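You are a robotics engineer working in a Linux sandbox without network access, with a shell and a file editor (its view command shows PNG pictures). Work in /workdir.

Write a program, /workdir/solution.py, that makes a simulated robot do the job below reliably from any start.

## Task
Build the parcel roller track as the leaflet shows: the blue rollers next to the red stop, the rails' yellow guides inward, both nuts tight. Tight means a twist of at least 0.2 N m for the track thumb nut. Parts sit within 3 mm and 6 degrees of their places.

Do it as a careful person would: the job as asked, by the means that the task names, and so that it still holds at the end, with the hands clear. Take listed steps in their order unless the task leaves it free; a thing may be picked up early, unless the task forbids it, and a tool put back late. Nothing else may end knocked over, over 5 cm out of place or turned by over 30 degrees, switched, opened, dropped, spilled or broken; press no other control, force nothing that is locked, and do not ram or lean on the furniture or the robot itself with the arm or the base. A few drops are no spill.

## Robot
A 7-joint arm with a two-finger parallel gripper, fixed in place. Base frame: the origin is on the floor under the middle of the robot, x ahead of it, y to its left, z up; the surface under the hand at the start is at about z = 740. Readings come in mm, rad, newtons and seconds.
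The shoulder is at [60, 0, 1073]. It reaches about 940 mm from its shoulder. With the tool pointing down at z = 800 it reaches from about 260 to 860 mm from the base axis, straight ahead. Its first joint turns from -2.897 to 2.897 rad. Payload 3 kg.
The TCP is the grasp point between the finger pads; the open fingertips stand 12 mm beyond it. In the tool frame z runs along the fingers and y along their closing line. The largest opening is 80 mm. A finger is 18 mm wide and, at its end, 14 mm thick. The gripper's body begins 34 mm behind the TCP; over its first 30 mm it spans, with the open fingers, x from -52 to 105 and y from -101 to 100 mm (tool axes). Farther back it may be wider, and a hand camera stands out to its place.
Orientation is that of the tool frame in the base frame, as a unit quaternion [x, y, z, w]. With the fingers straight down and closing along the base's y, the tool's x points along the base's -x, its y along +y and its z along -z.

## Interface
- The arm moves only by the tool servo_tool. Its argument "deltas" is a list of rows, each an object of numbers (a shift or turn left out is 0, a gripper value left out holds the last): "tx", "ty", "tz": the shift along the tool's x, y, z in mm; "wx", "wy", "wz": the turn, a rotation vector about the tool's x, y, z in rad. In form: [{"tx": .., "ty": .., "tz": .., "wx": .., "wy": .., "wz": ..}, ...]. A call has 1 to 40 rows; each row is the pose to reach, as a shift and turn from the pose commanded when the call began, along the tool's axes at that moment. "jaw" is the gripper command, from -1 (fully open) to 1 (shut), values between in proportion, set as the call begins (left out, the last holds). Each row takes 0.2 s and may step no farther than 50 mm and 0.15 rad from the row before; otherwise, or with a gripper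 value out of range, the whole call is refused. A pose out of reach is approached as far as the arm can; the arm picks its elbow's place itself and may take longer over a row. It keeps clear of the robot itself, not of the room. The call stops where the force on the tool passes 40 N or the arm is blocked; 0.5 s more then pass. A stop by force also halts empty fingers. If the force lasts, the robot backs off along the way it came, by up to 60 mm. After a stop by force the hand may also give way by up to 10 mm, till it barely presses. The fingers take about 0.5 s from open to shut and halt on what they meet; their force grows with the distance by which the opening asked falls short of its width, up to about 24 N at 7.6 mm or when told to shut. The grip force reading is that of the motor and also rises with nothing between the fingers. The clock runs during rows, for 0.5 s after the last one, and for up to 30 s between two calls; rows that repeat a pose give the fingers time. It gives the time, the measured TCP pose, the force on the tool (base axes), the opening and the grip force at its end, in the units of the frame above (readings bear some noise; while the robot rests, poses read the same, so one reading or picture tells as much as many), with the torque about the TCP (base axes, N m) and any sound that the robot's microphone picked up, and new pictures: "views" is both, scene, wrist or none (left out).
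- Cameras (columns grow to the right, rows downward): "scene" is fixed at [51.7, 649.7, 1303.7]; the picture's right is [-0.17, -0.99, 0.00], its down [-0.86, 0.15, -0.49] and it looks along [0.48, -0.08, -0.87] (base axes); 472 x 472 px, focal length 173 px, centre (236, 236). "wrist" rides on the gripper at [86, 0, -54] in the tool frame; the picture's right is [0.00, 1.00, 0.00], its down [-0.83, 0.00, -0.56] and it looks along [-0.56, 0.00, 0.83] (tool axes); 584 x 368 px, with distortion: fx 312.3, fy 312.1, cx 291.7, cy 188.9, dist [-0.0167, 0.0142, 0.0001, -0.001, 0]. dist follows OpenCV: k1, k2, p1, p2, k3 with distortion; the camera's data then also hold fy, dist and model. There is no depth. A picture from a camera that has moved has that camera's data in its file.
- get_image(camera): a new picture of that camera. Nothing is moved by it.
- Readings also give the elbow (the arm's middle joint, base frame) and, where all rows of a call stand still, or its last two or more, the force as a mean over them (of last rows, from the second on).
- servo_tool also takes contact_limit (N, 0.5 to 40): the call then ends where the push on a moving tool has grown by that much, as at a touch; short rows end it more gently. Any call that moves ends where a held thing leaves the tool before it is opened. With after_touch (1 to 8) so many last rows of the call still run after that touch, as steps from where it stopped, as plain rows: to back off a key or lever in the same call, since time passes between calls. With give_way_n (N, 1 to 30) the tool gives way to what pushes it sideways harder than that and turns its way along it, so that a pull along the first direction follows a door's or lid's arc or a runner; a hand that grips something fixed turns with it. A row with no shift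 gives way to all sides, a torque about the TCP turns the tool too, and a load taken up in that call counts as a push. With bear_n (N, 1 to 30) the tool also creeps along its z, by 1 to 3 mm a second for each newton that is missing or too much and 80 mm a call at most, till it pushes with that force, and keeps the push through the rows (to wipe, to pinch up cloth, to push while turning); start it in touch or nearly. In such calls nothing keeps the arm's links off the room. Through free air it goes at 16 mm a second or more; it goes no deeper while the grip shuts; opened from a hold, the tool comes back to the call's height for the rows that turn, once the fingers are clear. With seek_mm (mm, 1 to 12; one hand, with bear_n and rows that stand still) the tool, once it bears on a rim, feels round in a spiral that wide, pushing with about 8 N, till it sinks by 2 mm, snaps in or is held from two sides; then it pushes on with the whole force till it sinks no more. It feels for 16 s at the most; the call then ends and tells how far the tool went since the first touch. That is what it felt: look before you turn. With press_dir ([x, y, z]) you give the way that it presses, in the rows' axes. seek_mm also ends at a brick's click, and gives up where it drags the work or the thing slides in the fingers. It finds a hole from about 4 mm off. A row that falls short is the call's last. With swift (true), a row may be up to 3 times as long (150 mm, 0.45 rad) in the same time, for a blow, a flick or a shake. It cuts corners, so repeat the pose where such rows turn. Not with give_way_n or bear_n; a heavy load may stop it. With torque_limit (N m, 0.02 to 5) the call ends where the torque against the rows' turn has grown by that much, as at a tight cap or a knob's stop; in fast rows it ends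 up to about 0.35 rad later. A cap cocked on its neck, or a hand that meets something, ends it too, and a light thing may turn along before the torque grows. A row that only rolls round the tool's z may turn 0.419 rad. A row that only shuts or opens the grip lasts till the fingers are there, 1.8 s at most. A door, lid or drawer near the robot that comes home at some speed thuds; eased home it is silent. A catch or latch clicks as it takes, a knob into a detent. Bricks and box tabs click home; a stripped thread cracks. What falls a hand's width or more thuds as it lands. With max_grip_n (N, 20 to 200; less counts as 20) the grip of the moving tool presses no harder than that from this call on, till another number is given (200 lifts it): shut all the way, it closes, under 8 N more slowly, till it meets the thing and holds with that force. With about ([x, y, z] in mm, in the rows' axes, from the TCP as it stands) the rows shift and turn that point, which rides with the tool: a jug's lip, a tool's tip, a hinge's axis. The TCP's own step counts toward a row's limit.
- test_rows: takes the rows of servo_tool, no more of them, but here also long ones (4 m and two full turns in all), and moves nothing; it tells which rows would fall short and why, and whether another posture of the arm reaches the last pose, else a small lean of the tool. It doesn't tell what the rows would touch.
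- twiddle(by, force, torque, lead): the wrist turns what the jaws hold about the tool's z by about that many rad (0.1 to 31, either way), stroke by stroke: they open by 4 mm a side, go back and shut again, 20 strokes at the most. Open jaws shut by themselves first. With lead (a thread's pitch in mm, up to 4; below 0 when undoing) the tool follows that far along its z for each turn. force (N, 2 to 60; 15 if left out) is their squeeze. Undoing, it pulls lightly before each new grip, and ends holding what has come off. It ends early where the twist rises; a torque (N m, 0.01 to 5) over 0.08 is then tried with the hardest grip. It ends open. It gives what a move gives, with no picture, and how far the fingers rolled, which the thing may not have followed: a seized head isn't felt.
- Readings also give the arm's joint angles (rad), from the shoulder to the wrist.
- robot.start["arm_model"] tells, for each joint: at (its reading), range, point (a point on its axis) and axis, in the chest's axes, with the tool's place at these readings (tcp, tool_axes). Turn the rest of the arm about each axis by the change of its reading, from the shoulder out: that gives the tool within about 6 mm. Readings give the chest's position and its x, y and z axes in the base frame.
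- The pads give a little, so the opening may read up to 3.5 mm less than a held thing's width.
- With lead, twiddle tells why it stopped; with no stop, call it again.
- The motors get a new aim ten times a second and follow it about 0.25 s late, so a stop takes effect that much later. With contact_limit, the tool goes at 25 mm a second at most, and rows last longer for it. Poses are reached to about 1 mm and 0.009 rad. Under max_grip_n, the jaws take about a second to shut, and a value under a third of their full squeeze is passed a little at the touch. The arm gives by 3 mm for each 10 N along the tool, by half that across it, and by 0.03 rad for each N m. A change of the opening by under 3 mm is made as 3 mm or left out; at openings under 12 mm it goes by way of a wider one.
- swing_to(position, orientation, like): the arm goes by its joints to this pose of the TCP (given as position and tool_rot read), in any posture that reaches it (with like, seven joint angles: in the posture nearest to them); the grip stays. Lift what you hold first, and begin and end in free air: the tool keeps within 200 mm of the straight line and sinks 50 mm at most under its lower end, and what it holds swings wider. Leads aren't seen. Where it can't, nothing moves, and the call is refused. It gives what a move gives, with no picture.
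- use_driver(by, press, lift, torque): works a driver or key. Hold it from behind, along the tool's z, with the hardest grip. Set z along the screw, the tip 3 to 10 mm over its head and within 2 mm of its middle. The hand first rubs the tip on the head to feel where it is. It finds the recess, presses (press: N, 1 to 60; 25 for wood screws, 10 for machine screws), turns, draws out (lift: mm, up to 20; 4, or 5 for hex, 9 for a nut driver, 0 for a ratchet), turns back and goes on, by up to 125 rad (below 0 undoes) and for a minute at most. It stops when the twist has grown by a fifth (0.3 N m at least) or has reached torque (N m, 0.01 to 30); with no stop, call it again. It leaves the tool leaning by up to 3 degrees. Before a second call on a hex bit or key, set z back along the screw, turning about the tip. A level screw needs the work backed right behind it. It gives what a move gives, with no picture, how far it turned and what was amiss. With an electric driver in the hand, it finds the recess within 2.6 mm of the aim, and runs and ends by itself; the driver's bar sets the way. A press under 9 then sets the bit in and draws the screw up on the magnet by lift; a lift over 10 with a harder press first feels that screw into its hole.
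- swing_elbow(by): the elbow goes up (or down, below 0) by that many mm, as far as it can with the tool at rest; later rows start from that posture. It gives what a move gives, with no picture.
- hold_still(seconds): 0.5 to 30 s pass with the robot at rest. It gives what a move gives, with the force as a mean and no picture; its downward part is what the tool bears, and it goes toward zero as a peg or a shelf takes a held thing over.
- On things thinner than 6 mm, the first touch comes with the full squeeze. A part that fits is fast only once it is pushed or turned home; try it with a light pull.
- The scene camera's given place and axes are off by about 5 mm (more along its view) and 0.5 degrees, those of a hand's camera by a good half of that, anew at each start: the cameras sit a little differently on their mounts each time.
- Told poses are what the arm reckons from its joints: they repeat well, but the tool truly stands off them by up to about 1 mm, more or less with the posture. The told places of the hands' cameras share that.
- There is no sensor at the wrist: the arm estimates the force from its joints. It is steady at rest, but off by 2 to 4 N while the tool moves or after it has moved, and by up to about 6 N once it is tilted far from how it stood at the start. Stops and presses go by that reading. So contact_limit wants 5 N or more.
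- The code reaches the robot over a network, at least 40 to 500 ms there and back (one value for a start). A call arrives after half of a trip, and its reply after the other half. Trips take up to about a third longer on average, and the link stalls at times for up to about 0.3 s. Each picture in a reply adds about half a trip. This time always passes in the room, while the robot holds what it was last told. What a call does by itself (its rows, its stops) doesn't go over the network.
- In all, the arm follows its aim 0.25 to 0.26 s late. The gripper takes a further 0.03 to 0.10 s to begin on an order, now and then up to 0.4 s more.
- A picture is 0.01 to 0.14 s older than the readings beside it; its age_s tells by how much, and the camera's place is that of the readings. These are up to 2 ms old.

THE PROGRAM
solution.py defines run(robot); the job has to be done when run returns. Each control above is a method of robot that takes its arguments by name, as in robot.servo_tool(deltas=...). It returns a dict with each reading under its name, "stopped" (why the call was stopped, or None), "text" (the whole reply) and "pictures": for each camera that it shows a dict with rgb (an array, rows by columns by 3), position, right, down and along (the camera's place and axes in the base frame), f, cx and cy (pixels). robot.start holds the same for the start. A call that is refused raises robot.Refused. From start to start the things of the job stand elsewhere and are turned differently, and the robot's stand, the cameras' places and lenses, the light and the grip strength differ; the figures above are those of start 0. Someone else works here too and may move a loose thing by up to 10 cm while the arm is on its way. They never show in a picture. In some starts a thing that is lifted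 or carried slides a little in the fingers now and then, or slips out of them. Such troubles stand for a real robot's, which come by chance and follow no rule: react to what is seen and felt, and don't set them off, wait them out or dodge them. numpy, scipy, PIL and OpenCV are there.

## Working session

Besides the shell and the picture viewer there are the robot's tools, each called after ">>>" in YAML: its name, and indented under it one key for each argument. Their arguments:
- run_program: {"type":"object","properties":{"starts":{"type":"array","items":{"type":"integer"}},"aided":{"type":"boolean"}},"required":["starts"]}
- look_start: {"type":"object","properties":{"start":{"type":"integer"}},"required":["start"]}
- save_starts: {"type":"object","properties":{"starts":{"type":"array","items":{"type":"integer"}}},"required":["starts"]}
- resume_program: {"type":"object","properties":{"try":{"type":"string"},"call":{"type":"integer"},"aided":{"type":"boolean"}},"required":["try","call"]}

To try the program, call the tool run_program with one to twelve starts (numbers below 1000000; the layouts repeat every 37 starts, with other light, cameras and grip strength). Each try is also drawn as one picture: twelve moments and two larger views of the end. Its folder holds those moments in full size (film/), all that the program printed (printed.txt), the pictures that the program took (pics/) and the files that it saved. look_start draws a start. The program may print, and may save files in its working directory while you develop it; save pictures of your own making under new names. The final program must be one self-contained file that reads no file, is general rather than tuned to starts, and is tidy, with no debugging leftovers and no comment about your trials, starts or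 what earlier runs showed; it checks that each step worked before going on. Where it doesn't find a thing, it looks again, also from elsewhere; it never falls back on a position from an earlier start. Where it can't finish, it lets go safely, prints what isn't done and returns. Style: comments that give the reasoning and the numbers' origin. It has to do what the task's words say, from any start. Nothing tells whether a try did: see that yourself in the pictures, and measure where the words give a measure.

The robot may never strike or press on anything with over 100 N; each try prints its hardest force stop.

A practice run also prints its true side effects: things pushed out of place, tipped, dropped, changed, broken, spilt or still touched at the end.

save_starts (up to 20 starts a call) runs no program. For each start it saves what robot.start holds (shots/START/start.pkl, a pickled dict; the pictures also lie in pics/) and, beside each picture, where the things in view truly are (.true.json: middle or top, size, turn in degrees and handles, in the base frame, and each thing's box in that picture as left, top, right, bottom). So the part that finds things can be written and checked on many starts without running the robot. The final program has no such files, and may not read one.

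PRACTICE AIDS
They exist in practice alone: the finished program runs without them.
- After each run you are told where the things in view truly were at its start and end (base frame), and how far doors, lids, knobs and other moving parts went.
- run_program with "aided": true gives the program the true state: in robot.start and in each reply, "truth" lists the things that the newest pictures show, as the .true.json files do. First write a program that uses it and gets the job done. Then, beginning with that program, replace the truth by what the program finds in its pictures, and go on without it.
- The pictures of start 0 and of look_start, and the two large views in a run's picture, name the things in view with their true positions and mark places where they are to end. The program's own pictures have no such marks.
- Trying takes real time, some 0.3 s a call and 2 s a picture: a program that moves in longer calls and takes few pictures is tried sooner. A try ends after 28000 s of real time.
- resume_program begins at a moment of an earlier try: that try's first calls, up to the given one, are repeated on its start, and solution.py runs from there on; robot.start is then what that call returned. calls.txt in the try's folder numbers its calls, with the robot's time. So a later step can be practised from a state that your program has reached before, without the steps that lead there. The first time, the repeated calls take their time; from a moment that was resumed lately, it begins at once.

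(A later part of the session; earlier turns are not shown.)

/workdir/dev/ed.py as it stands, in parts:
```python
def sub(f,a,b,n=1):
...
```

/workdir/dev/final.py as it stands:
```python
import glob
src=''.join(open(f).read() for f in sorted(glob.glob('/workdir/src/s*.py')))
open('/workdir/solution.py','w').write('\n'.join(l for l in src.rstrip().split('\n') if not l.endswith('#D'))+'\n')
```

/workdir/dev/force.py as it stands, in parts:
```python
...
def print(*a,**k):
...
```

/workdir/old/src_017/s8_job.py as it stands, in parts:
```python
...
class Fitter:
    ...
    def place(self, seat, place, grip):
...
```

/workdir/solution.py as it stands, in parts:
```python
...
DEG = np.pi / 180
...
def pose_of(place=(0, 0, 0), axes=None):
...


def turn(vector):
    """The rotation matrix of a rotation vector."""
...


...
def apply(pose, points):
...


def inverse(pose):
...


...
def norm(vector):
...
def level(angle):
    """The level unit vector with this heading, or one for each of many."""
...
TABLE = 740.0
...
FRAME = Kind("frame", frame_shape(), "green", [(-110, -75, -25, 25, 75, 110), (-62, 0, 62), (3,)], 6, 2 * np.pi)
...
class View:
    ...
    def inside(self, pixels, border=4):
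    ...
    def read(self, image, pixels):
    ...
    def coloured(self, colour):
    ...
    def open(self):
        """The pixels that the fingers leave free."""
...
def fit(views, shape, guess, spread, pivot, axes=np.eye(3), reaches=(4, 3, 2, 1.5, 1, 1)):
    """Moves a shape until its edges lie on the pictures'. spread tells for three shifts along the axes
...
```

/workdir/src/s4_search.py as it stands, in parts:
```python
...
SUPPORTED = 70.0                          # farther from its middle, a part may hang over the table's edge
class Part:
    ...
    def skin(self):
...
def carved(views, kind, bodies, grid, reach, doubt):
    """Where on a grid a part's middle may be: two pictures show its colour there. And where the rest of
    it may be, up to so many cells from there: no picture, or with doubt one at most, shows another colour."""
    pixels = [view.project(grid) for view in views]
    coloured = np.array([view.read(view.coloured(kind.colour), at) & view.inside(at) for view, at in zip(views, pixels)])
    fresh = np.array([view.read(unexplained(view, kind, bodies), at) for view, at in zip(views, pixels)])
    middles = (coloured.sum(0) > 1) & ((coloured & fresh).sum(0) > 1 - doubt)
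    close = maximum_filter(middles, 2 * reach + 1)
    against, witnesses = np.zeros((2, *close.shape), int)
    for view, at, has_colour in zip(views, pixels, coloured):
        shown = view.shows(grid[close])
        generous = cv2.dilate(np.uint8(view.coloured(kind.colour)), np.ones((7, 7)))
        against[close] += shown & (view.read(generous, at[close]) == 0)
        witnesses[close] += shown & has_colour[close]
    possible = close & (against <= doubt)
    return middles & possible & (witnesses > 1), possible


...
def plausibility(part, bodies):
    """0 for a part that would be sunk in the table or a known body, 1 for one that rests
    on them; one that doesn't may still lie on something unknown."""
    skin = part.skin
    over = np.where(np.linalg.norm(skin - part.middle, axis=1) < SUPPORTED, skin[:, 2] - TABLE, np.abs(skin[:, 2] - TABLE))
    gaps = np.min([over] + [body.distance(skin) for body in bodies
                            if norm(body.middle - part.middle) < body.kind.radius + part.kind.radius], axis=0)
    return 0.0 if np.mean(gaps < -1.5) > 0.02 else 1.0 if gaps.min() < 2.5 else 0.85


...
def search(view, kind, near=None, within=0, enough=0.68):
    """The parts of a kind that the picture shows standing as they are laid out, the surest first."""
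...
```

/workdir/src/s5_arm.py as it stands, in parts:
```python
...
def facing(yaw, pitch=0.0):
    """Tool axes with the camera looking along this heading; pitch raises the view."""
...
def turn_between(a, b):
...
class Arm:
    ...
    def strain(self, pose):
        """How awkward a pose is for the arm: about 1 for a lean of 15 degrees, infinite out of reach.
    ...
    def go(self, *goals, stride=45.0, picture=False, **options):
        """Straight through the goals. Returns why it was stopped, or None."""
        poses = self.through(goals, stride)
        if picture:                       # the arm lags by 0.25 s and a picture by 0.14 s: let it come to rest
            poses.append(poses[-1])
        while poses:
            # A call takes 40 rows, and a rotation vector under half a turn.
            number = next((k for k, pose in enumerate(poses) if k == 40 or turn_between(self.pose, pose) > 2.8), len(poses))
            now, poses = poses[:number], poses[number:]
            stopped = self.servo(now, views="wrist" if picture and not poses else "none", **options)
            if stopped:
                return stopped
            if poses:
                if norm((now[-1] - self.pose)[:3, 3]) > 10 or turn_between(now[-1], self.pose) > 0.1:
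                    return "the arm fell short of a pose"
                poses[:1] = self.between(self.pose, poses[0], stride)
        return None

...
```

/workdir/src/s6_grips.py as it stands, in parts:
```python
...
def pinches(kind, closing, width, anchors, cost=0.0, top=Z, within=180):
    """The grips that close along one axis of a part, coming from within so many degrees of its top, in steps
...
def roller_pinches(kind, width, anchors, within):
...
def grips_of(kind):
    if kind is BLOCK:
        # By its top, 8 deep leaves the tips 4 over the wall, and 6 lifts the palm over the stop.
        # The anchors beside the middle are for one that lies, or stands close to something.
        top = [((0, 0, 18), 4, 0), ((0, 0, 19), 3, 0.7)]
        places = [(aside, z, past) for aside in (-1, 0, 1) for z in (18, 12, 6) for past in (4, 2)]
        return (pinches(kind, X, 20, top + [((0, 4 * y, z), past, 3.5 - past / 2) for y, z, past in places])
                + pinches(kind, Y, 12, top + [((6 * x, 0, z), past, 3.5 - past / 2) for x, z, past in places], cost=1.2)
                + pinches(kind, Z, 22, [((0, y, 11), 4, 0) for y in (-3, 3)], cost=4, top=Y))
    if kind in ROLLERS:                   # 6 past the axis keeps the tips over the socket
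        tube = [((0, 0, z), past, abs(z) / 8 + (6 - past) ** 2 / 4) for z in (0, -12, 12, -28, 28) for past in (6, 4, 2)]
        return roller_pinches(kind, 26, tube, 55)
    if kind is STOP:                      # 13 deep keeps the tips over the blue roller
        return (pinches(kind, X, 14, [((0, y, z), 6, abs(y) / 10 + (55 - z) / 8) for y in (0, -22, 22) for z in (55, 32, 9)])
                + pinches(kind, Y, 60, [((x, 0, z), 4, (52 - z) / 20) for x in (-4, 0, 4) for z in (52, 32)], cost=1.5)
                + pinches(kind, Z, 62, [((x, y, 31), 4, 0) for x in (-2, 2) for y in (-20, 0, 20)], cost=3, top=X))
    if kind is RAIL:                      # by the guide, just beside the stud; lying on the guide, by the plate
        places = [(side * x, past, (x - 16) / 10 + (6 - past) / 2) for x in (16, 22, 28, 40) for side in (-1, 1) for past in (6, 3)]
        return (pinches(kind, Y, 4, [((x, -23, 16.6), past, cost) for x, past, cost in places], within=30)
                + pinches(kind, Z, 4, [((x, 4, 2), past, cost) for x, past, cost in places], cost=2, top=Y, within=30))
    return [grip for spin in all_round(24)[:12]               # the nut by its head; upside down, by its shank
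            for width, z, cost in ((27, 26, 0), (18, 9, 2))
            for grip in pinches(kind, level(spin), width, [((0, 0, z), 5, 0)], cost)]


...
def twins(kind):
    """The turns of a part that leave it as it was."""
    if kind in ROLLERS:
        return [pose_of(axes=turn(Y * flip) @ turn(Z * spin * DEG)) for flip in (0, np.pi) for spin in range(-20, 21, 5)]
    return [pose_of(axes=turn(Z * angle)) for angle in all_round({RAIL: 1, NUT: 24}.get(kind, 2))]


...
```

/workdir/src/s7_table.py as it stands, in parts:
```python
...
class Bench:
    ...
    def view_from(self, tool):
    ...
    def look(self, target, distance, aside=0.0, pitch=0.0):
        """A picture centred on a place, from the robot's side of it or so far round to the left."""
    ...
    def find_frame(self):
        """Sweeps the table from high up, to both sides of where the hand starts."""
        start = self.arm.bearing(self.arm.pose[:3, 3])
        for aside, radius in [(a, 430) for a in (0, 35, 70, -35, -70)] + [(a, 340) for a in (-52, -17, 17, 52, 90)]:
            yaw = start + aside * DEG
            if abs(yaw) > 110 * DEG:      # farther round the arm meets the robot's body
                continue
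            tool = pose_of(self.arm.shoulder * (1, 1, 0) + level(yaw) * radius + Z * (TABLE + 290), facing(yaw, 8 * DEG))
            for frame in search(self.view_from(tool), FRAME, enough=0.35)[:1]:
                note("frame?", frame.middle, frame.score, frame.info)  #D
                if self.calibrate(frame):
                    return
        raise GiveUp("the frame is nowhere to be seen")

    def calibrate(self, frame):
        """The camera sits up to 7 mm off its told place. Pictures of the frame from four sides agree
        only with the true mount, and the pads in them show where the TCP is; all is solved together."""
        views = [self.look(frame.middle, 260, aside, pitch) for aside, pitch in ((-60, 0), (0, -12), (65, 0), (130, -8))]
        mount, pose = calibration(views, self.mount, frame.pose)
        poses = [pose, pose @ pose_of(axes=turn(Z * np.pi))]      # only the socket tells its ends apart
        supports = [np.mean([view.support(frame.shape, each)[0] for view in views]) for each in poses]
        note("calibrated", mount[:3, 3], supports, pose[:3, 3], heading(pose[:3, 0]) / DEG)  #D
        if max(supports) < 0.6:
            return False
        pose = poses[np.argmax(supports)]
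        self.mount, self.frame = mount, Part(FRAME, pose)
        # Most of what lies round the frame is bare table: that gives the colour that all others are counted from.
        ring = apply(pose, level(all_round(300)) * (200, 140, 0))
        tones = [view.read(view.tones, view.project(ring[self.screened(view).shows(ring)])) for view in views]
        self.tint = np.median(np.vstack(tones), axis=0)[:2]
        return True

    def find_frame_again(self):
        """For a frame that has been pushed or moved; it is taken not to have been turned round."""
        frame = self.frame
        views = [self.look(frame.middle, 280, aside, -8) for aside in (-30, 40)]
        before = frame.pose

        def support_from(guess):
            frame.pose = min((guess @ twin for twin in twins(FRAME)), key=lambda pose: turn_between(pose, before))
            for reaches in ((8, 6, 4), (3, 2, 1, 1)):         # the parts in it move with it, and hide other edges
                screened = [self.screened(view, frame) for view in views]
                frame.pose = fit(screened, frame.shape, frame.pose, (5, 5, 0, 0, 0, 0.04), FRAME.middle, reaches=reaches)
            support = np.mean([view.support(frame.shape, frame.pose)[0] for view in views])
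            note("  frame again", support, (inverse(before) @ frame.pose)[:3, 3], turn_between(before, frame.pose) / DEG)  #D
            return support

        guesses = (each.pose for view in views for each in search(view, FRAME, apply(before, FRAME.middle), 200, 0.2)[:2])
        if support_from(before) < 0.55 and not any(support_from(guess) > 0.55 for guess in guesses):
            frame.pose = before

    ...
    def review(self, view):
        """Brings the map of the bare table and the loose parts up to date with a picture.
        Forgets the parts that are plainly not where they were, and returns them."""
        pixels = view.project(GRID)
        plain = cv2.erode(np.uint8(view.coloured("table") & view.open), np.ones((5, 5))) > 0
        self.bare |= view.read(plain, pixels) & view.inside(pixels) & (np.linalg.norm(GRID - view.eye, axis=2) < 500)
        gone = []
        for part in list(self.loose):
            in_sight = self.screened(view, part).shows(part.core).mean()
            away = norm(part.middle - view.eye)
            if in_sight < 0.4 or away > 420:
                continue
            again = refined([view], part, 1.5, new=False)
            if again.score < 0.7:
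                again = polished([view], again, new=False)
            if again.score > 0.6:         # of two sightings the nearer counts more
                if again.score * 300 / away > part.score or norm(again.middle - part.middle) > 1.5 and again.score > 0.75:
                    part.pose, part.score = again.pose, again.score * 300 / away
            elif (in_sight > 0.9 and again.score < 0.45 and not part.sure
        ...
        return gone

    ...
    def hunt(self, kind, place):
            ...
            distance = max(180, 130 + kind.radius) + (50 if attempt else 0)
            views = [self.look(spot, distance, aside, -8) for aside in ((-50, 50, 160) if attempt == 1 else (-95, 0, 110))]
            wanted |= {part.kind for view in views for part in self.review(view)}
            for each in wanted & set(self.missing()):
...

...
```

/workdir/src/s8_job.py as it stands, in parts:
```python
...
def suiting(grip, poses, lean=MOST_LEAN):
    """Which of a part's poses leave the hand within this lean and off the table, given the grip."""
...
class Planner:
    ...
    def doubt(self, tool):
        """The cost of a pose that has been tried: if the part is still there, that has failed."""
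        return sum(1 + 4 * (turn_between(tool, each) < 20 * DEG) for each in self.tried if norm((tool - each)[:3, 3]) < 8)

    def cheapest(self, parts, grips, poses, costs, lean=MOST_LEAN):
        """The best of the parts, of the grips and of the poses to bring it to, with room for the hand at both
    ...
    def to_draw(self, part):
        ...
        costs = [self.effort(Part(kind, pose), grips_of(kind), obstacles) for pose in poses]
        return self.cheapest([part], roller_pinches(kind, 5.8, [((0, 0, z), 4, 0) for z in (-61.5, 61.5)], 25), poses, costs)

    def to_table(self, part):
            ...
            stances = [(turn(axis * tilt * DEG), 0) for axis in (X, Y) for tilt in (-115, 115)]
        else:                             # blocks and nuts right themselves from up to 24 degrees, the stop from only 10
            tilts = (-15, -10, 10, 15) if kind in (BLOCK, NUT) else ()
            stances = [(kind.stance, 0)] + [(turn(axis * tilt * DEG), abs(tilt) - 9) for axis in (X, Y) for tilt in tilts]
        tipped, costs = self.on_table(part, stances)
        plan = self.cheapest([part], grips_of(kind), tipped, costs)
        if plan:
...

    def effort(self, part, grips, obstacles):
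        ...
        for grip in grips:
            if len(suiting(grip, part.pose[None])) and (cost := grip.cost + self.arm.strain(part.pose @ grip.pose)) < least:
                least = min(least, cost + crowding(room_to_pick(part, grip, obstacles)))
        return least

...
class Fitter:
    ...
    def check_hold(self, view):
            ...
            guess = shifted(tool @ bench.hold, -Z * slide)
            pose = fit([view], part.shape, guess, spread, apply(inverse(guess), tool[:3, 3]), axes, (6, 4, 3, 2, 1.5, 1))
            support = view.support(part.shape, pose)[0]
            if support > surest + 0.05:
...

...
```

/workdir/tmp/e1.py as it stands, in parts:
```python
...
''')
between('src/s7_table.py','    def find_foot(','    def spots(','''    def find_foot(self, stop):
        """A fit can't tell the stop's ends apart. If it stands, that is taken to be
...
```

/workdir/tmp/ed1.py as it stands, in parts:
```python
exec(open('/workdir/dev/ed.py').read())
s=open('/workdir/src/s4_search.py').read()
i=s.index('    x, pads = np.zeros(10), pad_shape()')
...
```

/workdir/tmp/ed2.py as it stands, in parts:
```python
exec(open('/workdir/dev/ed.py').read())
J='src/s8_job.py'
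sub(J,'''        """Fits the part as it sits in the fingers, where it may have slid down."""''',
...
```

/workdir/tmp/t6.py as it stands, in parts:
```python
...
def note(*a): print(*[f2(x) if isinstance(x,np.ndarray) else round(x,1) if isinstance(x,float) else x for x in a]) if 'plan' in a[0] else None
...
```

```bash
cd /workdir; cat > tmp/ed3.py <<'E'
exec(open('/workdir/dev/ed.py').read())
S='src/s4_search.py'; A='src/s5_arm.py'; G='src/s6_grips.py'; T='src/s7_table.py'; J='src/s8_job.py'
sub(S,'''    coloured = np.array([view.read(view.coloured(kind.colour), at) & view.inside(at) for view, at in zip(views, pixels)])
''','''    coloured = np.array([view.read(view.coloured(kind.colour), at) & view.inside(at)
                         for view, at in zip(views, pixels)])
''')
sub(S,'''    over = np.where(np.linalg.norm(skin - part.middle, axis=1) < SUPPORTED, skin[:, 2] - TABLE, np.abs(skin[:, 2] - TABLE))
''','''    heights = skin[:, 2] - TABLE
    over = np.where(np.linalg.norm(skin - part.middle, axis=1) < SUPPORTED, heights, np.abs(heights))
''')
sub(A,'''            number = next((k for k, pose in enumerate(poses) if k == 40 or turn_between(self.pose, pose) > 2.8), len(poses))
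''','''            beyond = (k for k, pose in enumerate(poses) if k == 40 or turn_between(self.pose, pose) > 2.8)
            number = next(beyond, len(poses))
''')
sub(G,'''        tube = [((0, 0, z), past, abs(z) / 8 + (6 - past) ** 2 / 4) for z in (0, -12, 12, -28, 28) for past in (6, 4, 2)]
''','''        tube = [((0, 0, z), past, abs(z) / 8 + (6 - past) ** 2 / 4)
                for z in (0, -12, 12, -28, 28) for past in (6, 4, 2)]
''')
sub(G,'''        return (pinches(kind, X, 14, [((0, y, z), 6, abs(y) / 10 + (55 - z) / 8) for y in (0, -22, 22) for z in (55, 32, 9)])
                + pinches(kind, Y, 60, [((x, 0, z), 4, (52 - z) / 20) for x in (-4, 0, 4) for z in (52, 32)], cost=1.5)
                + pinches(kind, Z, 62, [((x, y, 31), 4, 0) for x in (-2, 2) for y in (-20, 0, 20)], cost=3, top=X))
''','''        faces = [((0, y, z), 6, abs(y) / 10 + (55 - z) / 8) for y in (0, -22, 22) for z in (55, 32, 9)]
        sides = [((x, 0, z), 4, (52 - z) / 20) for x in (-4, 0, 4) for z in (52, 32)]
        ends = [((x, y, 31), 4, 0) for x in (-2, 2) for y in (-20, 0, 20)]
        return (pinches(kind, X, 14, faces) + pinches(kind, Y, 60, sides, cost=1.5)
                + pinches(kind, Z, 62, ends, cost=3, top=X))
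''')
sub(G,'''        places = [(side * x, past, (x - 16) / 10 + (6 - past) / 2) for x in (16, 22, 28, 40) for side in (-1, 1) for past in (6, 3)]
''','''        places = [(side * x, past, (x - 16) / 10 + (6 - past) / 2)
                  for x in (16, 22, 28, 40) for side in (-1, 1) for past in (6, 3)]
''')
sub(G,'''        return [pose_of(axes=turn(Y * flip) @ turn(Z * spin * DEG)) for flip in (0, np.pi) for spin in range(-20, 21, 5)]
''','''        return [pose_of(axes=turn(Y * flip) @ turn(Z * spin * DEG))
                for flip in (0, np.pi) for spin in range(-20, 21, 5)]
''')
sub(T,'''            tool = pose_of(self.arm.shoulder * (1, 1, 0) + level(yaw) * radius + Z * (TABLE + 290), facing(yaw, 8 * DEG))
            for frame in search(self.view_from(tool), FRAME, enough=0.35)[:1]:
''','''            place = self.arm.shoulder * (1, 1, 0) + level(yaw) * radius + Z * (TABLE + 290)
            for frame in search(self.view_from(pose_of(place, facing(yaw, 8 * DEG))), FRAME, enough=0.35)[:1]:
''')
sub(T,'''        views = [self.look(frame.middle, 260, aside, pitch) for aside, pitch in ((-60, 0), (0, -12), (65, 0), (130, -8))]
''','''        views = [self.look(frame.middle, 260, *side) for side in ((-60, 0), (0, -12), (65, 0), (130, -8))]
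''')
sub(T,'''The camera sits up to 7 mm off its told place.''','''The camera sits some 3 mm off its told place, at times 8.''')
sub(T,'''        """The camera sits some 3 mm off its told place, at times 8. Pictures of the frame from four sides agree
''','''        """The camera sits several mm off its told place. Pictures of the frame from four sides agree
''')
sub(T,'''                frame.pose = fit(screened, frame.shape, frame.pose, (5, 5, 0, 0, 0, 0.04), FRAME.middle, reaches=reaches)
''','''                frame.pose = fit(screened, frame.shape, frame.pose, (5, 5, 0, 0, 0, 0.04), FRAME.middle,
                                 reaches=reaches)
''')
sub(T,'''        guesses = (each.pose for view in views for each in search(view, FRAME, apply(before, FRAME.middle), 200, 0.2)[:2])
''','''        middle = frame.middle
        guesses = (each.pose for view in views for each in search(view, FRAME, middle, 200, 0.2)[:2])
''')
sub(T,'''                if again.score * 300 / away > part.score or norm(again.middle - part.middle) > 1.5 and again.score > 0.75:
''','''                moved = norm(again.middle - part.middle) > 1.5 and again.score > 0.75
                if moved or again.score * 300 / away > part.score:
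''')
sub(T,'''            views = [self.look(spot, distance, aside, -8) for aside in ((-50, 50, 160) if attempt == 1 else (-95, 0, 110))]
''','''            sides = (-50, 50, 160) if attempt == 1 else (-95, 0, 110)
            views = [self.look(spot, distance, aside, -8) for aside in sides]
''')
sub(J,'''        return sum(1 + 4 * (turn_between(tool, each) < 20 * DEG) for each in self.tried if norm((tool - each)[:3, 3]) < 8)
''','''        close = [each for each in self.tried if norm((tool - each)[:3, 3]) < 8]
        return sum(1 + 4 * (turn_between(tool, each) < 20 * DEG) for each in close)
''')
sub(J,'''        return self.cheapest([part], roller_pinches(kind, 5.8, [((0, 0, z), 4, 0) for z in (-61.5, 61.5)], 25), poses, costs)
''','''        by_axle = roller_pinches(kind, 5.8, [((0, 0, z), 4, 0) for z in (-61.5, 61.5)], 25)
        return self.cheapest([part], by_axle, poses, costs)
''')
sub(J,'''# blocks and nuts right themselves from up to 24 degrees, the stop from only 10''','''# blocks and nuts right themselves from 24 degrees, the stop from only 10''')
sub(J,'''            stances = [(kind.stance, 0)] + [(turn(axis * tilt * DEG), abs(tilt) - 9) for axis in (X, Y) for tilt in tilts]
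''','''            stances = [(kind.stance, 0)]
            stances += [(turn(axis * tilt * DEG), abs(tilt) - 9) for axis in (X, Y) for tilt in tilts]
''')
sub(J,'''            if len(suiting(grip, part.pose[None])) and (cost := grip.cost + self.arm.strain(part.pose @ grip.pose)) < least:
''','''            cost = grip.cost + self.arm.strain(part.pose @ grip.pose) if len(suiting(grip, part.pose[None])) else np.inf
            if cost < least:
''')
sub(J,'''            pose = fit([view], part.shape, guess, spread, apply(inverse(guess), tool[:3, 3]), axes, (6, 4, 3, 2, 1.5, 1))
''','''            pivot = apply(inverse(guess), tool[:3, 3])
            pose = fit([view], part.shape, guess, spread, pivot, axes, (6, 4, 3, 2, 1.5, 1))
''')
E
python tmp/ed3.py; python dev/mk.py dev/devlog.py; (cd /workdir && timeout 500 python dev/mock.py 0 2>&1 | tail -5); python dev/final.py; awk 'length>120 {print FILENAME": "FNR": "length": "$0}' solution.py; grep -n -i "start\b\|trial\|\brun\b\|runs\b\|tried\|debug" solution.py | grep "#\|\"\"\"" 
```

```text
The track is built and both nuts are tight.
mock end 440 s 271 calls 120 real; seated 20 of 20
347:    """An A3 board; y runs up it and z points out of its face."""
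819:    """Steel has the table's colour, but its brightness runs in streaks along the tube: this
894:    """Fits the likeliest of the rough guesses, passing over those close to one already tried."""
920:    """Edges that run close together catch each other's points, so the fit is
1076:        """Poses from start to goal in steps that the servo takes (50 mm and 0.15 rad at most)."""
1660:        self.tried = []                   # the tool's poses at all tries to take a part
1663:        """The cost of a pose that has been tried: if the part is still there, that has failed."""
1983:        """Runs a nut down its stud until the twist is reached, and looks that it has come down to the rail."""
2006:                if bench.held:            # something went wrong on the way: start afresh
```

```bash
cd /workdir; python -m py_compile solution.py && grep -c "note(\|#D\|pickle\|open(" solution.py; cp solution.py dev/final_v1.py; python -c "
import random; random.seed(4)
L=list(range(37)); random.shuffle(L)
print([37*random.randint(30,26000)+l for l in L])"
```

```text
1
[815513, 471440, 614555, 302858, 216669, 300978, 575312, 340575, 109438, 665089, 365151, 9846, 355062, 695073, 855757, 379083, 928851, 617461, 237659, 502989, 514844, 727251, 350508, 523699, 548364, 196723, 283881, 371011, 315906, 53534, 99384, 57248, 562060, 760523, 341109, 630203, 649291]
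```

```bash
cd /workdir; grep -n "note(\|#D\|pickle\|open(" solution.py
```

```text
568:    def open(self):
```

>>> run_program:
  starts: [815513,471440,614555,302858,216669,300978,575312,340575,109438,665089,365151,9846]

```text
start 815513: the program ran to its end; ended at 1006 s after 309 calls; force stops 0; side effects: none; picture: runs/033_start815513/film.png
truly, at the start (base frame, mm): track frame middle [327.0, 598.0, 769.0], turned -44.0 degrees; bearing block middle [331.0, 329.0, 751.0], turned -50.0 degrees; bearing block middle [389.0, 410.0, 751.0], turned -52.0 degrees; bearing block middle [499.0, 197.0, 751.0], turned -22.0 degrees; bearing block middle [371.0, 311.0, 751.0], turned -50.0 degrees; bearing block middle [307.0, 300.0, 751.0], turned -14.0 degrees; bearing block middle [512.0, 234.0, 751.0], turned -10.0 degrees; bearing block middle [452.0, 386.0, 751.0], turned -33.0 degrees; bearing block middle [375.0, 374.0, 751.0], turned -25.0 degrees; bearing block middle [437.0, 230.0, 751.0], turned -31.0 degrees; bearing block middle [466.0, 440.0, 751.0], turned -49.0 degrees; steel roller middle [50.0, 690.0, 759.0], turned 40.0 degrees; steel roller middle [93.0, 725.0, 759.0], turned 40.0 degrees; steel roller middle [179.0, 797.0, 759.0], turned 40.0 degrees; blue brake roller middle [7.0, 654.0, 759.0], turned 40.0 degrees; blue brake roller middle [136.0, 761.0, 759.0], turned 40.0 degrees
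truly, at the end (base frame, mm): track frame middle [326.0, 597.0, 769.0], turned -44.0 degrees; bearing block middle [334.0, 678.0, 771.0], turned -44.0 degrees; bearing block middle [370.0, 643.0, 771.0], turned -44.0 degrees; bearing block middle [406.0, 609.0, 771.0], turned -44.0 degrees; bearing block middle [299.0, 712.0, 771.0], turned -44.0 degrees; steel roller middle [326.0, 598.0, 777.0], turned -44.0 degrees; steel roller middle [291.0, 632.0, 777.0], turned -44.0 degrees; steel roller middle [255.0, 666.0, 777.0], turned -44.0 degrees; blue brake roller middle [363.0, 563.0, 777.0], turned -44.0 degrees; blue brake roller middle [399.0, 528.0, 777.0], turned -44.0 degrees; guide rail middle [277.0, 546.0, 793.0], turned 136.0 degrees; guide rail middle [377.0, 649.0, 793.0], turned -44.0 degrees; red end stop middle [420.0, 508.0, 777.0], turned -44.0 degrees; track thumb nut middle [271.0, 539.0, 802.0], turned -101.0 degrees; track thumb nut middle [382.0, 655.0, 802.0], turned -60.0 degrees; ribbed board middle [93.0, 725.0, 745.0], turned -50.0 degrees
block at -100 in the near wall: things are no longer where they were
The track is built and both nuts are tight.

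start 471440: the program ran to its end; ended at 1120 s after 315 calls; force stops 0; side effects: none; picture: runs/033_start471440/film.png
truly, at the start (base frame, mm): track frame middle [358.0, 608.0, 769.0], turned -39.0 degrees; bearing block middle [275.0, 327.0, 751.0], turned -65.0 degrees; bearing block middle [362.0, 254.0, 751.0], turned -55.0 degrees; bearing block middle [317.0, 269.0, 751.0], turned -9.0 degrees; bearing block middle [349.0, 292.0, 751.0], turned -32.0 degrees; bearing block middle [413.0, 274.0, 751.0], turned -35.0 degrees; bearing block middle [577.0, 286.0, 751.0], turned -15.0 degrees; bearing block middle [417.0, 375.0, 751.0], turned -29.0 degrees; bearing block middle [541.0, 387.0, 751.0], turned -72.0 degrees; bearing block middle [459.0, 231.0, 751.0], turned -17.0 degrees; bearing block middle [547.0, 465.0, 751.0], turned -35.0 degrees; steel roller middle [82.0, 695.0, 759.0], turned 54.0 degrees; steel roller middle [114.0, 741.0, 759.0], turned 54.0 degrees; steel roller middle [180.0, 832.0, 759.0], turned 54.0 degrees; blue brake roller middle [49.0, 650.0, 759.0], turned 54.0 degrees; blue brake roller middle [147.0, 786.0, 759.0], turned 54.0 degrees
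truly, at the end (base frame, mm): track frame middle [357.0, 606.0, 769.0], turned -39.0 degrees; bearing block middle [436.0, 624.0, 771.0], turned -39.0 degrees; bearing block middle [320.0, 719.0, 771.0], turned 141.0 degrees; bearing block middle [359.0, 687.0, 771.0], turned -39.0 degrees; bearing block middle [398.0, 656.0, 771.0], turned -39.0 degrees; steel roller middle [358.0, 607.0, 777.0], turned -39.0 degrees; steel roller middle [319.0, 637.0, 777.0], turned -39.0 degrees; steel roller middle [280.0, 669.0, 777.0], turned -39.0 degrees; blue brake roller middle [396.0, 575.0, 777.0], turned -39.0 degrees; guide rail middle [313.0, 551.0, 793.0], turned 141.0 degrees; guide rail middle [402.0, 663.0, 793.0], turned -39.0 degrees; red end stop middle [458.0, 525.0, 777.0], turned -39.0 degrees; track thumb nut middle [408.0, 668.0, 802.0], turned -127.0 degrees; track thumb nut middle [307.0, 544.0, 802.0], turned -101.0 degrees; track leaflet middle [548.0, 755.0, 873.0], turned -43.0 degrees; ribbed board middle [115.0, 742.0, 745.0], turned -36.0 degrees
The track is built and both nuts are tight.

start 614555: the program ran to its end; ended at 1062 s after 333 calls; force stops 0; side effects: none; picture: runs/033_start614555/film.png
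truly, at the start (base frame, mm): track frame middle [365.0, 627.0, 769.0], turned -45.0 degrees; bearing block middle [517.0, 255.0, 751.0], turned -44.0 degrees; bearing block middle [389.0, 291.0, 751.0], turned -61.0 degrees; bearing block middle [360.0, 355.0, 751.0], turned -40.0 degrees; bearing block middle [449.0, 298.0, 751.0], turned -79.0 degrees; bearing block middle [522.0, 448.0, 751.0], turned -35.0 degrees; bearing block middle [447.0, 386.0, 751.0], turned -50.0 degrees; bearing block middle [429.0, 225.0, 751.0], turned -71.0 degrees; steel roller middle [80.0, 693.0, 759.0], turned 65.0 degrees; steel roller middle [104.0, 744.0, 759.0], turned 65.0 degrees; steel roller middle [151.0, 845.0, 759.0], turned 65.0 degrees; blue brake roller middle [57.0, 642.0, 759.0], turned 65.0 degrees; blue brake roller middle [128.0, 795.0, 759.0], turned 65.0 degrees; guide rail middle [184.0, 441.0, 751.0], turned -53.0 degrees; guide rail middle [239.0, 504.0, 751.0], turned -41.0 degrees; red end stop middle [518.0, 358.0, 771.0], turned 39.0 degrees
truly, at the end (base frame, mm): track frame middle [366.0, 627.0, 769.0], turned -45.0 degrees; bearing block middle [340.0, 743.0, 771.0], turned 135.0 degrees; bearing block middle [411.0, 673.0, 771.0], turned -45.0 degrees; bearing block middle [446.0, 637.0, 771.0], turned -45.0 degrees; bearing block middle [376.0, 707.0, 771.0], turned -45.0 degrees; steel roller middle [365.0, 627.0, 777.0], turned -45.0 degrees; steel roller middle [330.0, 663.0, 777.0], turned -45.0 degrees; steel roller middle [295.0, 698.0, 777.0], turned -45.0 degrees; blue brake roller middle [401.0, 592.0, 777.0], turned -45.0 degrees; guide rail middle [315.0, 575.0, 793.0], turned 135.0 degrees; guide rail middle [417.0, 678.0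, 793.0], turned -45.0 degrees; track thumb nut middle [309.0, 570.0, 802.0], turned -85.0 degrees; track thumb nut middle [422.0, 684.0, 802.0], turned -70.0 degrees; track leaflet middle [586.0, 743.0, 873.0], turned -47.0 degrees; ribbed board middle [104.0, 744.0, 745.0], turned -25.0 degrees
The track is built and both nuts are tight.

start 302858: the program ran to its end; ended at 1353 s after 368 calls; force stops 0; side effects: none; picture: runs/033_start302858/film.png
truly, at the start (base frame, mm): track frame middle [379.0, 612.0, 769.0], turned -42.0 degrees; bearing block middle [319.0, 322.0, 751.0], turned -33.0 degrees; bearing block middle [292.0, 283.0, 751.0], turned -35.0 degrees; bearing block middle [440.0, 178.0, 751.0], turned -41.0 degrees; bearing block middle [266.0, 325.0, 751.0], turned -11.0 degrees; bearing block middle [375.0, 356.0, 751.0], turned -19.0 degrees; bearing block middle [424.0, 222.0, 751.0], turned -51.0 degrees; bearing block middle [385.0, 397.0, 751.0], turned -9.0 degrees; bearing block middle [556.0, 406.0, 751.0], turned -14.0 degrees; bearing block middle [399.0, 298.0, 751.0], turned -54.0 degrees; bearing block middle [433.0, 405.0, 751.0], turned -47.0 degrees; steel roller middle [23.0, 691.0, 759.0], turned 45.0 degrees; steel roller middle [63.0, 730.0, 759.0], turned 45.0 degrees; steel roller middle [142.0, 810.0, 759.0], turned 45.0 degrees; blue brake roller middle [-16.0, 651.0, 759.0], turned 45.0 degrees; blue brake roller middle [102.0, 770.0, 759.0], turned 45.0 degrees
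truly, at the end (base frame, mm): track frame middle [378.0, 611.0, 769.0], turned -43.0 degrees; bearing block middle [348.0, 725.0, 771.0], turned 137.0 degrees; bearing block middle [458.0, 624.0, 771.0], turned -43.0 degrees; bearing block middle [384.0, 692.0, 771.0], turned -42.0 degrees; bearing block middle [421.0, 658.0, 771.0], turned -43.0 degrees; steel roller middle [378.0, 611.0, 777.0], turned -43.0 degrees; steel roller middle [341.0, 645.0, 777.0], turned -42.0 degrees; steel roller middle [304.0, 678.0, 777.0], turned -43.0 degrees; blue brake roller middle [414.0, 578.0, 777.0], turned -43.0 degrees; blue brake roller middle [451.0, 543.0, 777.0], turned -43.0 degrees; guide rail middle [330.0, 558.0, 793.0], turned 137.0 degrees; guide rail middle [427.0, 663.0, 793.0], turned -43.0 degrees; red end stop middle [472.0, 523.0, 777.0], turned -43.0 degrees; track thumb nut middle [323.0, 552.0, 802.0], turned 18.0 degrees; track thumb nut middle [432.0, 670.0, 802.0], turned -31.0 degrees; track leaflet middle [494.0, 827.0, 873.0], turned -41.0 degrees
block at -50 in the far wall: the part slipped out of the fingers
block at 100 in the far wall: things are no longer where they were
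block at -50 in the near wall: the part slipped out of the fingers
red stop: the part slipped out of the fingers
The track is built and both nuts are tight.

start 216669: the program ran to its end; ended at 1324 s after 351 calls; force stops 0; side effects: none; picture: runs/033_start216669/film.png
truly, at the start (base frame, mm): track frame middle [380.0, 616.0, 769.0], turned -44.0 degrees; bearing block middle [383.0, 286.0, 751.0], turned -60.0 degrees; bearing block middle [483.0, 202.0, 751.0], turned -22.0 degrees; bearing block middle [400.0, 410.0, 751.0], turned -69.0 degrees; bearing block middle [386.0, 342.0, 751.0], turned -55.0 degrees; bearing block middle [427.0, 232.0, 751.0], turned -56.0 degrees; bearing block middle [431.0, 351.0, 751.0], turned -14.0 degrees; bearing block middle [509.0, 397.0, 751.0], turned -77.0 degrees; bearing block middle [440.0, 420.0, 751.0], turned -40.0 degrees; steel roller middle [63.0, 640.0, 759.0], turned 59.0 degrees; steel roller middle [91.0, 688.0, 759.0], turned 59.0 degrees; steel roller middle [149.0, 784.0, 759.0], turned 59.0 degrees; blue brake roller middle [34.0, 592.0, 759.0], turned 59.0 degrees; blue brake roller middle [120.0, 736.0, 759.0], turned 59.0 degrees; guide rail middle [189.0, 403.0, 751.0], turned -46.0 degrees; guide rail middle [263.0, 532.0, 751.0], turned -43.0 degrees
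truly, at the end (base frame, mm): track frame middle [377.0, 613.0, 769.0], turned -44.0 degrees; bearing block middle [386.0, 693.0, 771.0], turned -44.0 degrees; bearing block middle [422.0, 659.0, 771.0], turned -44.0 degrees; bearing block middle [458.0, 624.0, 771.0], turned -44.0 degrees; bearing block middle [350.0, 728.0, 771.0], turned -44.0 degrees; steel roller middle [306.0, 682.0, 777.0], turned -44.0 degrees; steel roller middle [377.0, 613.0, 777.0], turned -44.0 degrees; steel roller middle [341.0, 648.0, 777.0], turned -44.0 degrees; blue brake roller middle [414.0, 578.0, 777.0], turned -44.0 degrees; blue brake roller middle [449.0, 544.0, 777.0], turned -44.0 degrees; guide rail middle [328.0, 561.0, 793.0], turned 136.0 degrees; guide rail middle [427.0, 665.0, 793.0], turned -44.0 degrees; red end stop middle [471.0, 523.0, 777.0], turned 136.0 degrees; track thumb nut middle [322.0, 555.0, 802.0], turned -17.0 degrees; track thumb nut middle [433.0, 671.0, 802.0], turned -86.0 degrees; track leaflet middle [588.0, 738.0, 873.0], turned -47.0 degrees
block at 0 in the far wall: the part slipped out of the fingers
block at 50 in the far wall: things are no longer where they were
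steel roller at 0: the part slipped out of the fingers
The track is built and both nuts are tight.

start 300978: the program ran to its end; ended at 930 s after 311 calls; force stops 0; side effects: none; picture: runs/033_start300978/film.png
truly, at the start (base frame, mm): track frame middle [370.0, 595.0, 769.0], turned -49.0 degrees; bearing block middle [335.0, 271.0, 751.0], turned -75.0 degrees; bearing block middle [354.0, 409.0, 751.0], turned -35.0 degrees; bearing block middle [494.0, 200.0, 751.0], turned -32.0 degrees; bearing block middle [366.0, 298.0, 751.0], turned -40.0 degrees; bearing block middle [405.0, 330.0, 751.0], turned -4.0 degrees; bearing block middle [373.0, 243.0, 751.0], turned -80.0 degrees; bearing block middle [436.0, 394.0, 751.0], turned -45.0 degrees; bearing block middle [448.0, 349.0, 751.0], turned -61.0 degrees; bearing block middle [582.0, 371.0, 751.0], turned -63.0 degrees; bearing block middle [348.0, 363.0, 751.0], turned -30.0 degrees; steel roller middle [73.0, 689.0, 759.0], turned 48.0 degrees; steel roller middle [110.0, 730.0, 759.0], turned 48.0 degrees; steel roller middle [185.0, 814.0, 759.0], turned 48.0 degrees; blue brake roller middle [35.0, 647.0, 759.0], turned 48.0 degrees; blue brake roller middle [148.0, 772.0, 759.0], turned 48.0 degrees
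truly, at the end (base frame, mm): track frame middle [370.0, 595.0, 769.0], turned -49.0 degrees; bearing block middle [386.0, 674.0, 771.0], turned -49.0 degrees; bearing block middle [451.0, 599.0, 771.0], turned -49.0 degrees; bearing block middle [353.0, 712.0, 771.0], turned -49.0 degrees; bearing block middle [418.0, 637.0, 771.0], turned -49.0 degrees; steel roller middle [370.0, 595.0, 777.0], turned -49.0 degrees; steel roller middle [336.0, 633.0, 777.0], turned -49.0 degrees; steel roller middle [305.0, 670.0, 777.0], turned -49.0 degrees; blue brake roller middle [403.0, 557.0, 777.0], turned -49.0 degrees; blue brake roller middle [435.0, 519.0, 777.0], turned -50.0 degrees; guide rail middle [315.0, 547.0, 793.0], turned 131.0 degrees; guide rail middle [424.0, 641.0, 793.0], turned -49.0 degrees; red end stop middle [455.0, 497.0, 777.0], turned 131.0 degrees; track thumb nut middle [309.0, 542.0, 802.0], turned -23.0 degrees; track thumb nut middle [430.0, 647.0, 802.0], turned -99.0 degrees; ribbed board middle [112.0, 732.0, 745.0], turned -42.0 degrees
The track is built and both nuts are tight.

start 575312: the program ran to its end; ended at 960 s after 322 calls; force stops 0; side effects: none; picture: runs/033_start575312/film.png
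truly, at the start (base frame, mm): track frame middle [383.0, 606.0, 769.0], turned -52.0 degrees; bearing block middle [416.0, 182.0, 751.0], turned -42.0 degrees; bearing block middle [434.0, 311.0, 751.0], turned -43.0 degrees; bearing block middle [548.0, 276.0, 751.0], turned -76.0 degrees; bearing block middle [535.0, 426.0, 751.0], turned -17.0 degrees; bearing block middle [493.0, 392.0, 751.0], turned -64.0 degrees; bearing block middle [463.0, 353.0, 751.0], turned -66.0 degrees; steel roller middle [79.0, 678.0, 759.0], turned 59.0 degrees; steel roller middle [108.0, 725.0, 759.0], turned 59.0 degrees; steel roller middle [166.0, 821.0, 759.0], turned 59.0 degrees; blue brake roller middle [50.0, 630.0, 759.0], turned 59.0 degrees; blue brake roller middle [137.0, 773.0, 759.0], turned 59.0 degrees; guide rail middle [220.0, 413.0, 751.0], turned -43.0 degrees; guide rail middle [279.0, 482.0, 751.0], turned -48.0 degrees; red end stop middle [551.0, 359.0, 771.0], turned 72.0 degrees; track thumb nut middle [589.0, 518.0, 756.0], turned -69.0 degrees
truly, at the end (base frame, mm): track frame middle [383.0, 606.0, 769.0], turned -52.0 degrees; bearing block middle [402.0, 685.0, 771.0], turned -52.0 degrees; bearing block middle [372.0, 724.0, 771.0], turned -52.0 degrees; bearing block middle [433.0, 646.0, 771.0], turned -52.0 degrees; bearing block middle [464.0, 606.0, 771.0], turned -52.0 degrees; steel roller middle [383.0, 606.0, 777.0], turned -52.0 degrees; steel roller middle [352.0, 645.0, 777.0], turned -52.0 degrees; steel roller middle [322.0, 685.0, 777.0], turned -52.0 degrees; blue brake roller middle [413.0, 566.0, 777.0], turned -52.0 degrees; guide rail middle [327.0, 562.0, 793.0], turned 128.0 degrees; guide rail middle [440.0,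 650.0, 793.0], turned -52.0 degrees; track thumb nut middle [446.0, 655.0, 802.0], turned -114.0 degrees; track thumb nut middle [320.0, 557.0, 802.0], turned -12.0 degrees; track leaflet middle [526.0, 791.0, 873.0], turned -49.0 degrees; ribbed board middle [107.0, 725.0, 745.0], turned -31.0 degrees
The track is built and both nuts are tight.

start 340575: the program ran to its end; ended at 1069 s after 351 calls; force stops 0; side effects: none; picture: runs/033_start340575/film.png
truly, at the start (base frame, mm): track frame middle [377.0, 599.0, 769.0], turned -47.0 degrees; bearing block middle [332.0, 319.0, 751.0], turned -51.0 degrees; bearing block middle [363.0, 263.0, 751.0], turned -22.0 degrees; bearing block middle [471.0, 212.0, 751.0], turned -64.0 degrees; bearing block middle [489.0, 386.0, 751.0], turned -30.0 degrees; bearing block middle [372.0, 379.0, 751.0], turned -76.0 degrees; bearing block middle [397.0, 305.0, 751.0], turned -64.0 degrees; bearing block middle [430.0, 409.0, 751.0], turned -30.0 degrees; bearing block middle [533.0, 388.0, 751.0], turned -57.0 degrees; bearing block middle [421.0, 231.0, 751.0], turned -68.0 degrees; bearing block middle [419.0, 347.0, 751.0], turned -58.0 degrees; steel roller middle [57.0, 686.0, 759.0], turned 58.0 degrees; steel roller middle [87.0, 733.0, 759.0], turned 58.0 degrees; steel roller middle [146.0, 828.0, 759.0], turned 58.0 degrees; blue brake roller middle [27.0, 639.0, 759.0], turned 58.0 degrees; blue brake roller middle [116.0, 781.0, 759.0], turned 58.0 degrees
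truly, at the end (base frame, mm): track frame middle [377.0, 599.0, 769.0], turned -47.0 degrees; bearing block middle [390.0, 679.0, 771.0], turned -47.0 degrees; bearing block middle [458.0, 606.0, 771.0], turned -47.0 degrees; bearing block middle [424.0, 642.0, 771.0], turned -47.0 degrees; bearing block middle [356.0, 715.0, 771.0], turned 133.0 degrees; steel roller middle [377.0, 599.0, 777.0], turned -47.0 degrees; steel roller middle [344.0, 635.0, 777.0], turned -47.0 degrees; steel roller middle [309.0, 671.0, 777.0], turned -47.0 degrees; blue brake roller middle [411.0, 563.0, 777.0], turned -47.0 degrees; guide rail middle [326.0, 549.0, 793.0], turned 133.0 degrees; guide rail middle [430.0, 648.0, 793.0], turned -47.0 degrees; track thumb nut middle [319.0, 544.0, 802.0], turned 18.0 degrees; track thumb nut middle [436.0, 653.0, 802.0], turned -74.0 degrees; track leaflet middle [583.0, 731.0, 873.0], turned -39.0 degrees; ribbed board middle [87.0, 734.0, 745.0], turned -32.0 degrees
block at 0 in the far wall: things are no longer where they were
block at -100 in the near wall: things are no longer where they were
The track is built and both nuts are tight.

start 109438: the program ran to its end; ended at 992 s after 332 calls; force stops 0; side effects: none; picture: runs/033_start109438/film.png
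truly, at the start (base frame, mm): track frame middle [701.0, 151.0, 769.0], turned -93.0 degrees; bearing block middle [421.0, -62.0, 751.0], turned -113.0 degrees; bearing block middle [451.0, -2.0, 751.0], turned -86.0 degrees; bearing block middle [462.0, -110.0, 751.0], turned -117.0 degrees; bearing block middle [616.0, -106.0, 751.0], turned -114.0 degrees; bearing block middle [509.0, -28.0, 751.0], turned -79.0 degrees; bearing block middle [503.0, -152.0, 751.0], turned -64.0 degrees; bearing block middle [587.0, -49.0, 751.0], turned -81.0 degrees; bearing block middle [676.0, -25.0, 751.0], turned -108.0 degrees; bearing block middle [469.0, -44.0, 751.0], turned -112.0 degrees; bearing block middle [633.0, -44.0, 751.0], turned -96.0 degrees; steel roller middle [537.0, 446.0, 759.0], turned -16.0 degrees; steel roller middle [590.0, 430.0, 759.0], turned -16.0 degrees; steel roller middle [698.0, 399.0, 759.0], turned -16.0 degrees; blue brake roller middle [483.0, 462.0, 759.0], turned -16.0 degrees; blue brake roller middle [644.0, 415.0, 759.0], turned -16.0 degrees
truly, at the end (base frame, mm): track frame middle [700.0, 150.0, 769.0], turned -93.0 degrees; bearing block middle [764.0, 147.0, 771.0], turned -93.0 degrees; bearing block middle [762.0, 97.0, 771.0], turned -93.0 degrees; bearing block middle [767.0, 197.0, 771.0], turned -93.0 degrees; bearing block middle [770.0, 246.0, 771.0], turned -93.0 degrees; steel roller middle [701.0, 151.0, 777.0], turned -93.0 degrees; steel roller middle [704.0, 201.0, 777.0], turned -93.0 degrees; steel roller middle [707.0, 249.0, 777.0], turned -93.0 degrees; blue brake roller middle [698.0, 101.0, 777.0], turned -93.0 degrees; blue brake roller middle [695.0, 50.0, 777.0], turned -93.0 degrees; guide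 rail middle [628.0, 155.0, 793.0], turned 87.0 degrees; guide rail middle [773.0, 146.0, 793.0], turned -93.0 degrees; red end stop middle [693.0, 21.0, 777.0], turned 87.0 degrees; track thumb nut middle [621.0, 155.0, 802.0], turned -93.0 degrees; track thumb nut middle [780.0, 146.0, 802.0], turned -81.0 degrees; track leaflet middle [934.0, 228.0, 873.0], turned -90.0 degrees
The track is built and both nuts are tight.

start 665089: the program ran to its end; ended at 943 s after 308 calls; force stops 0; side effects: none; picture: runs/033_start665089/film.png
truly, at the start (base frame, mm): track frame middle [342.0, 586.0, 769.0], turned -40.0 degrees; bearing block middle [348.0, 307.0, 751.0], turned -56.0 degrees; bearing block middle [381.0, 216.0, 751.0], turned -39.0 degrees; bearing block middle [467.0, 198.0, 751.0], turned -75.0 degrees; bearing block middle [357.0, 346.0, 751.0], turned -55.0 degrees; bearing block middle [304.0, 278.0, 751.0], turned -38.0 degrees; bearing block middle [421.0, 229.0, 751.0], turned -23.0 degrees; bearing block middle [498.0, 447.0, 751.0], turned -80.0 degrees; bearing block middle [452.0, 341.0, 751.0], turned -37.0 degrees; bearing block middle [449.0, 293.0, 751.0], turned -14.0 degrees; bearing block middle [549.0, 450.0, 751.0], turned -42.0 degrees; steel roller middle [68.0, 683.0, 759.0], turned 46.0 degrees; steel roller middle [106.0, 723.0, 759.0], turned 46.0 degrees; steel roller middle [184.0, 805.0, 759.0], turned 46.0 degrees; blue brake roller middle [29.0, 642.0, 759.0], turned 46.0 degrees; blue brake roller middle [145.0, 764.0, 759.0], turned 46.0 degrees
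truly, at the end (base frame, mm): track frame middle [341.0, 586.0, 769.0], turned -40.0 degrees; bearing block middle [306.0, 699.0, 771.0], turned -40.0 degrees; bearing block middle [344.0, 667.0, 771.0], turned -40.0 degrees; bearing block middle [421.0, 603.0, 771.0], turned -40.0 degrees; bearing block middle [383.0, 635.0, 771.0], turned -40.0 degrees; steel roller middle [342.0, 587.0, 777.0], turned -40.0 degrees; steel roller middle [303.0, 618.0, 777.0], turned -40.0 degrees; steel roller middle [265.0, 650.0, 777.0], turned -40.0 degrees; blue brake roller middle [380.0, 555.0, 777.0], turned -40.0 degrees; guide rail middle [296.0, 530.0, 793.0], turned 140.0 degrees; guide rail middle [387.0, 642.0, 793.0], turned -40.0 degrees; track thumb nut middle [393.0, 647.0, 802.0], turned -96.0 degrees; track thumb nut middle [290.0, 524.0, 802.0], turned -65.0 degrees; ribbed board middle [108.0, 725.0, 745.0], turned -44.0 degrees; track leaflet middle [591.0, 694.0, 873.0], turned -44.0 degrees
The track is built and both nuts are tight.

start 365151: the program ran to its end; ended at 972 s after 336 calls; force stops 0; side effects: none; picture: runs/033_start365151/film.png
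truly, at the start (base frame, mm): track frame middle [697.0, 182.0, 769.0], turned -92.0 degrees; bearing block middle [472.0, 26.0, 751.0], turned -75.0 degrees; bearing block middle [576.0, 88.0, 751.0], turned -100.0 degrees; bearing block middle [637.0, 7.0, 751.0], turned -79.0 degrees; bearing block middle [522.0, 23.0, 751.0], turned -113.0 degrees; steel roller middle [505.0, 454.0, 759.0], turned 11.0 degrees; steel roller middle [560.0, 465.0, 759.0], turned 11.0 degrees; steel roller middle [670.0, 488.0, 759.0], turned 11.0 degrees; blue brake roller middle [450.0, 443.0, 759.0], turned 11.0 degrees; blue brake roller middle [615.0, 476.0, 759.0], turned 11.0 degrees; guide rail middle [419.0, 135.0, 751.0], turned -90.0 degrees; guide rail middle [524.0, 193.0, 751.0], turned -90.0 degrees; red end stop middle [647.0, -137.0, 771.0], turned -7.0 degrees; track thumb nut middle [784.0, -20.0, 756.0], turned -105.0 degrees; track thumb nut middle [678.0, -54.0, 756.0], turned -87.0 degrees; ribbed board middle [560.0, 465.0, 745.0], turned -79.0 degrees
truly, at the end (base frame, mm): track frame middle [696.0, 182.0, 769.0], turned -92.0 degrees; bearing block middle [761.0, 229.0, 771.0], turned -92.0 degrees; bearing block middle [760.0, 179.0, 771.0], turned -92.0 degrees; bearing block middle [763.0, 279.0, 771.0], turned 88.0 degrees; bearing block middle [757.0, 129.0, 771.0], turned -92.0 degrees; steel roller middle [696.0, 182.0, 777.0], turned -92.0 degrees; steel roller middle [698.0, 232.0, 777.0], turned -92.0 degrees; steel roller middle [700.0, 281.0, 777.0], turned -92.0 degrees; blue brake roller middle [694.0, 131.0, 777.0], turned -92.0 degrees; guide rail middle [624.0, 184.0, 793.0], turned 88.0 degrees; guide rail middle [768.0,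 179.0, 793.0], turned -92.0 degrees; red end stop middle [691.0, 52.0, 777.0], turned 88.0 degrees; track thumb nut middle [776.0, 179.0, 802.0], turned -140.0 degrees; track thumb nut middle [616.0, 185.0, 802.0], turned -151.0 degrees; track leaflet middle [920.0, 253.0, 873.0], turned -95.0 degrees; ribbed board middle [561.0, 465.0, 745.0], turned -79.0 degrees
The track is built and both nuts are tight.

start 9846: the program ran to its end; ended at 990 s after 319 calls; force stops 0; side effects: none; picture: runs/033_start9846/film.png
truly, at the start (base frame, mm): track frame middle [313.0, 596.0, 769.0], turned -43.0 degrees; bearing block middle [322.0, 308.0, 751.0], turned -20.0 degrees; bearing block middle [344.0, 250.0, 751.0], turned -24.0 degrees; bearing block middle [366.0, 333.0, 751.0], turned -66.0 degrees; bearing block middle [272.0, 315.0, 751.0], turned -27.0 degrees; bearing block middle [565.0, 281.0, 751.0], turned -67.0 degrees; bearing block middle [383.0, 384.0, 751.0], turned -74.0 degrees; bearing block middle [530.0, 346.0, 751.0], turned -19.0 degrees; bearing block middle [436.0, 395.0, 751.0], turned -65.0 degrees; bearing block middle [454.0, 443.0, 751.0], turned -25.0 degrees; steel roller middle [35.0, 653.0, 759.0], turned 52.0 degrees; steel roller middle [69.0, 697.0, 759.0], turned 52.0 degrees; steel roller middle [138.0, 786.0, 759.0], turned 52.0 degrees; blue brake roller middle [1.0, 608.0, 759.0], turned 52.0 degrees; blue brake roller middle [104.0, 741.0, 759.0], turned 52.0 degrees; guide rail middle [178.0, 455.0, 751.0], turned -50.0 degrees
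truly, at the end (base frame, mm): track frame middle [313.0, 595.0, 769.0], turned -43.0 degrees; bearing block middle [356.0, 643.0, 771.0], turned -43.0 degrees; bearing block middle [393.0, 608.0, 771.0], turned -43.0 degrees; bearing block middle [283.0, 710.0, 771.0], turned -43.0 degrees; bearing block middle [319.0, 676.0, 771.0], turned -43.0 degrees; steel roller middle [313.0, 595.0, 777.0], turned -43.0 degrees; steel roller middle [276.0, 629.0, 777.0], turned -43.0 degrees; steel roller middle [239.0, 663.0, 777.0], turned -43.0 degrees; blue brake roller middle [349.0, 562.0, 777.0], turned -43.0 degrees; blue brake roller middle [387.0, 528.0, 777.0], turned -43.0 degrees; guide rail middle [361.0, 649.0, 793.0], turned -43.0 degrees; guide rail middle [264.0, 543.0, 793.0], turned 137.0 degrees; red end stop middle [408.0, 507.0, 777.0], turned 137.0 degrees; track thumb nut middle [367.0, 654.0, 802.0], turned -98.0 degrees; track thumb nut middle [258.0, 536.0, 802.0], turned -70.0 degrees; ribbed board middle [69.0, 696.0, 745.0], turned -38.0 degrees
The track is built and both nuts are tight.
```

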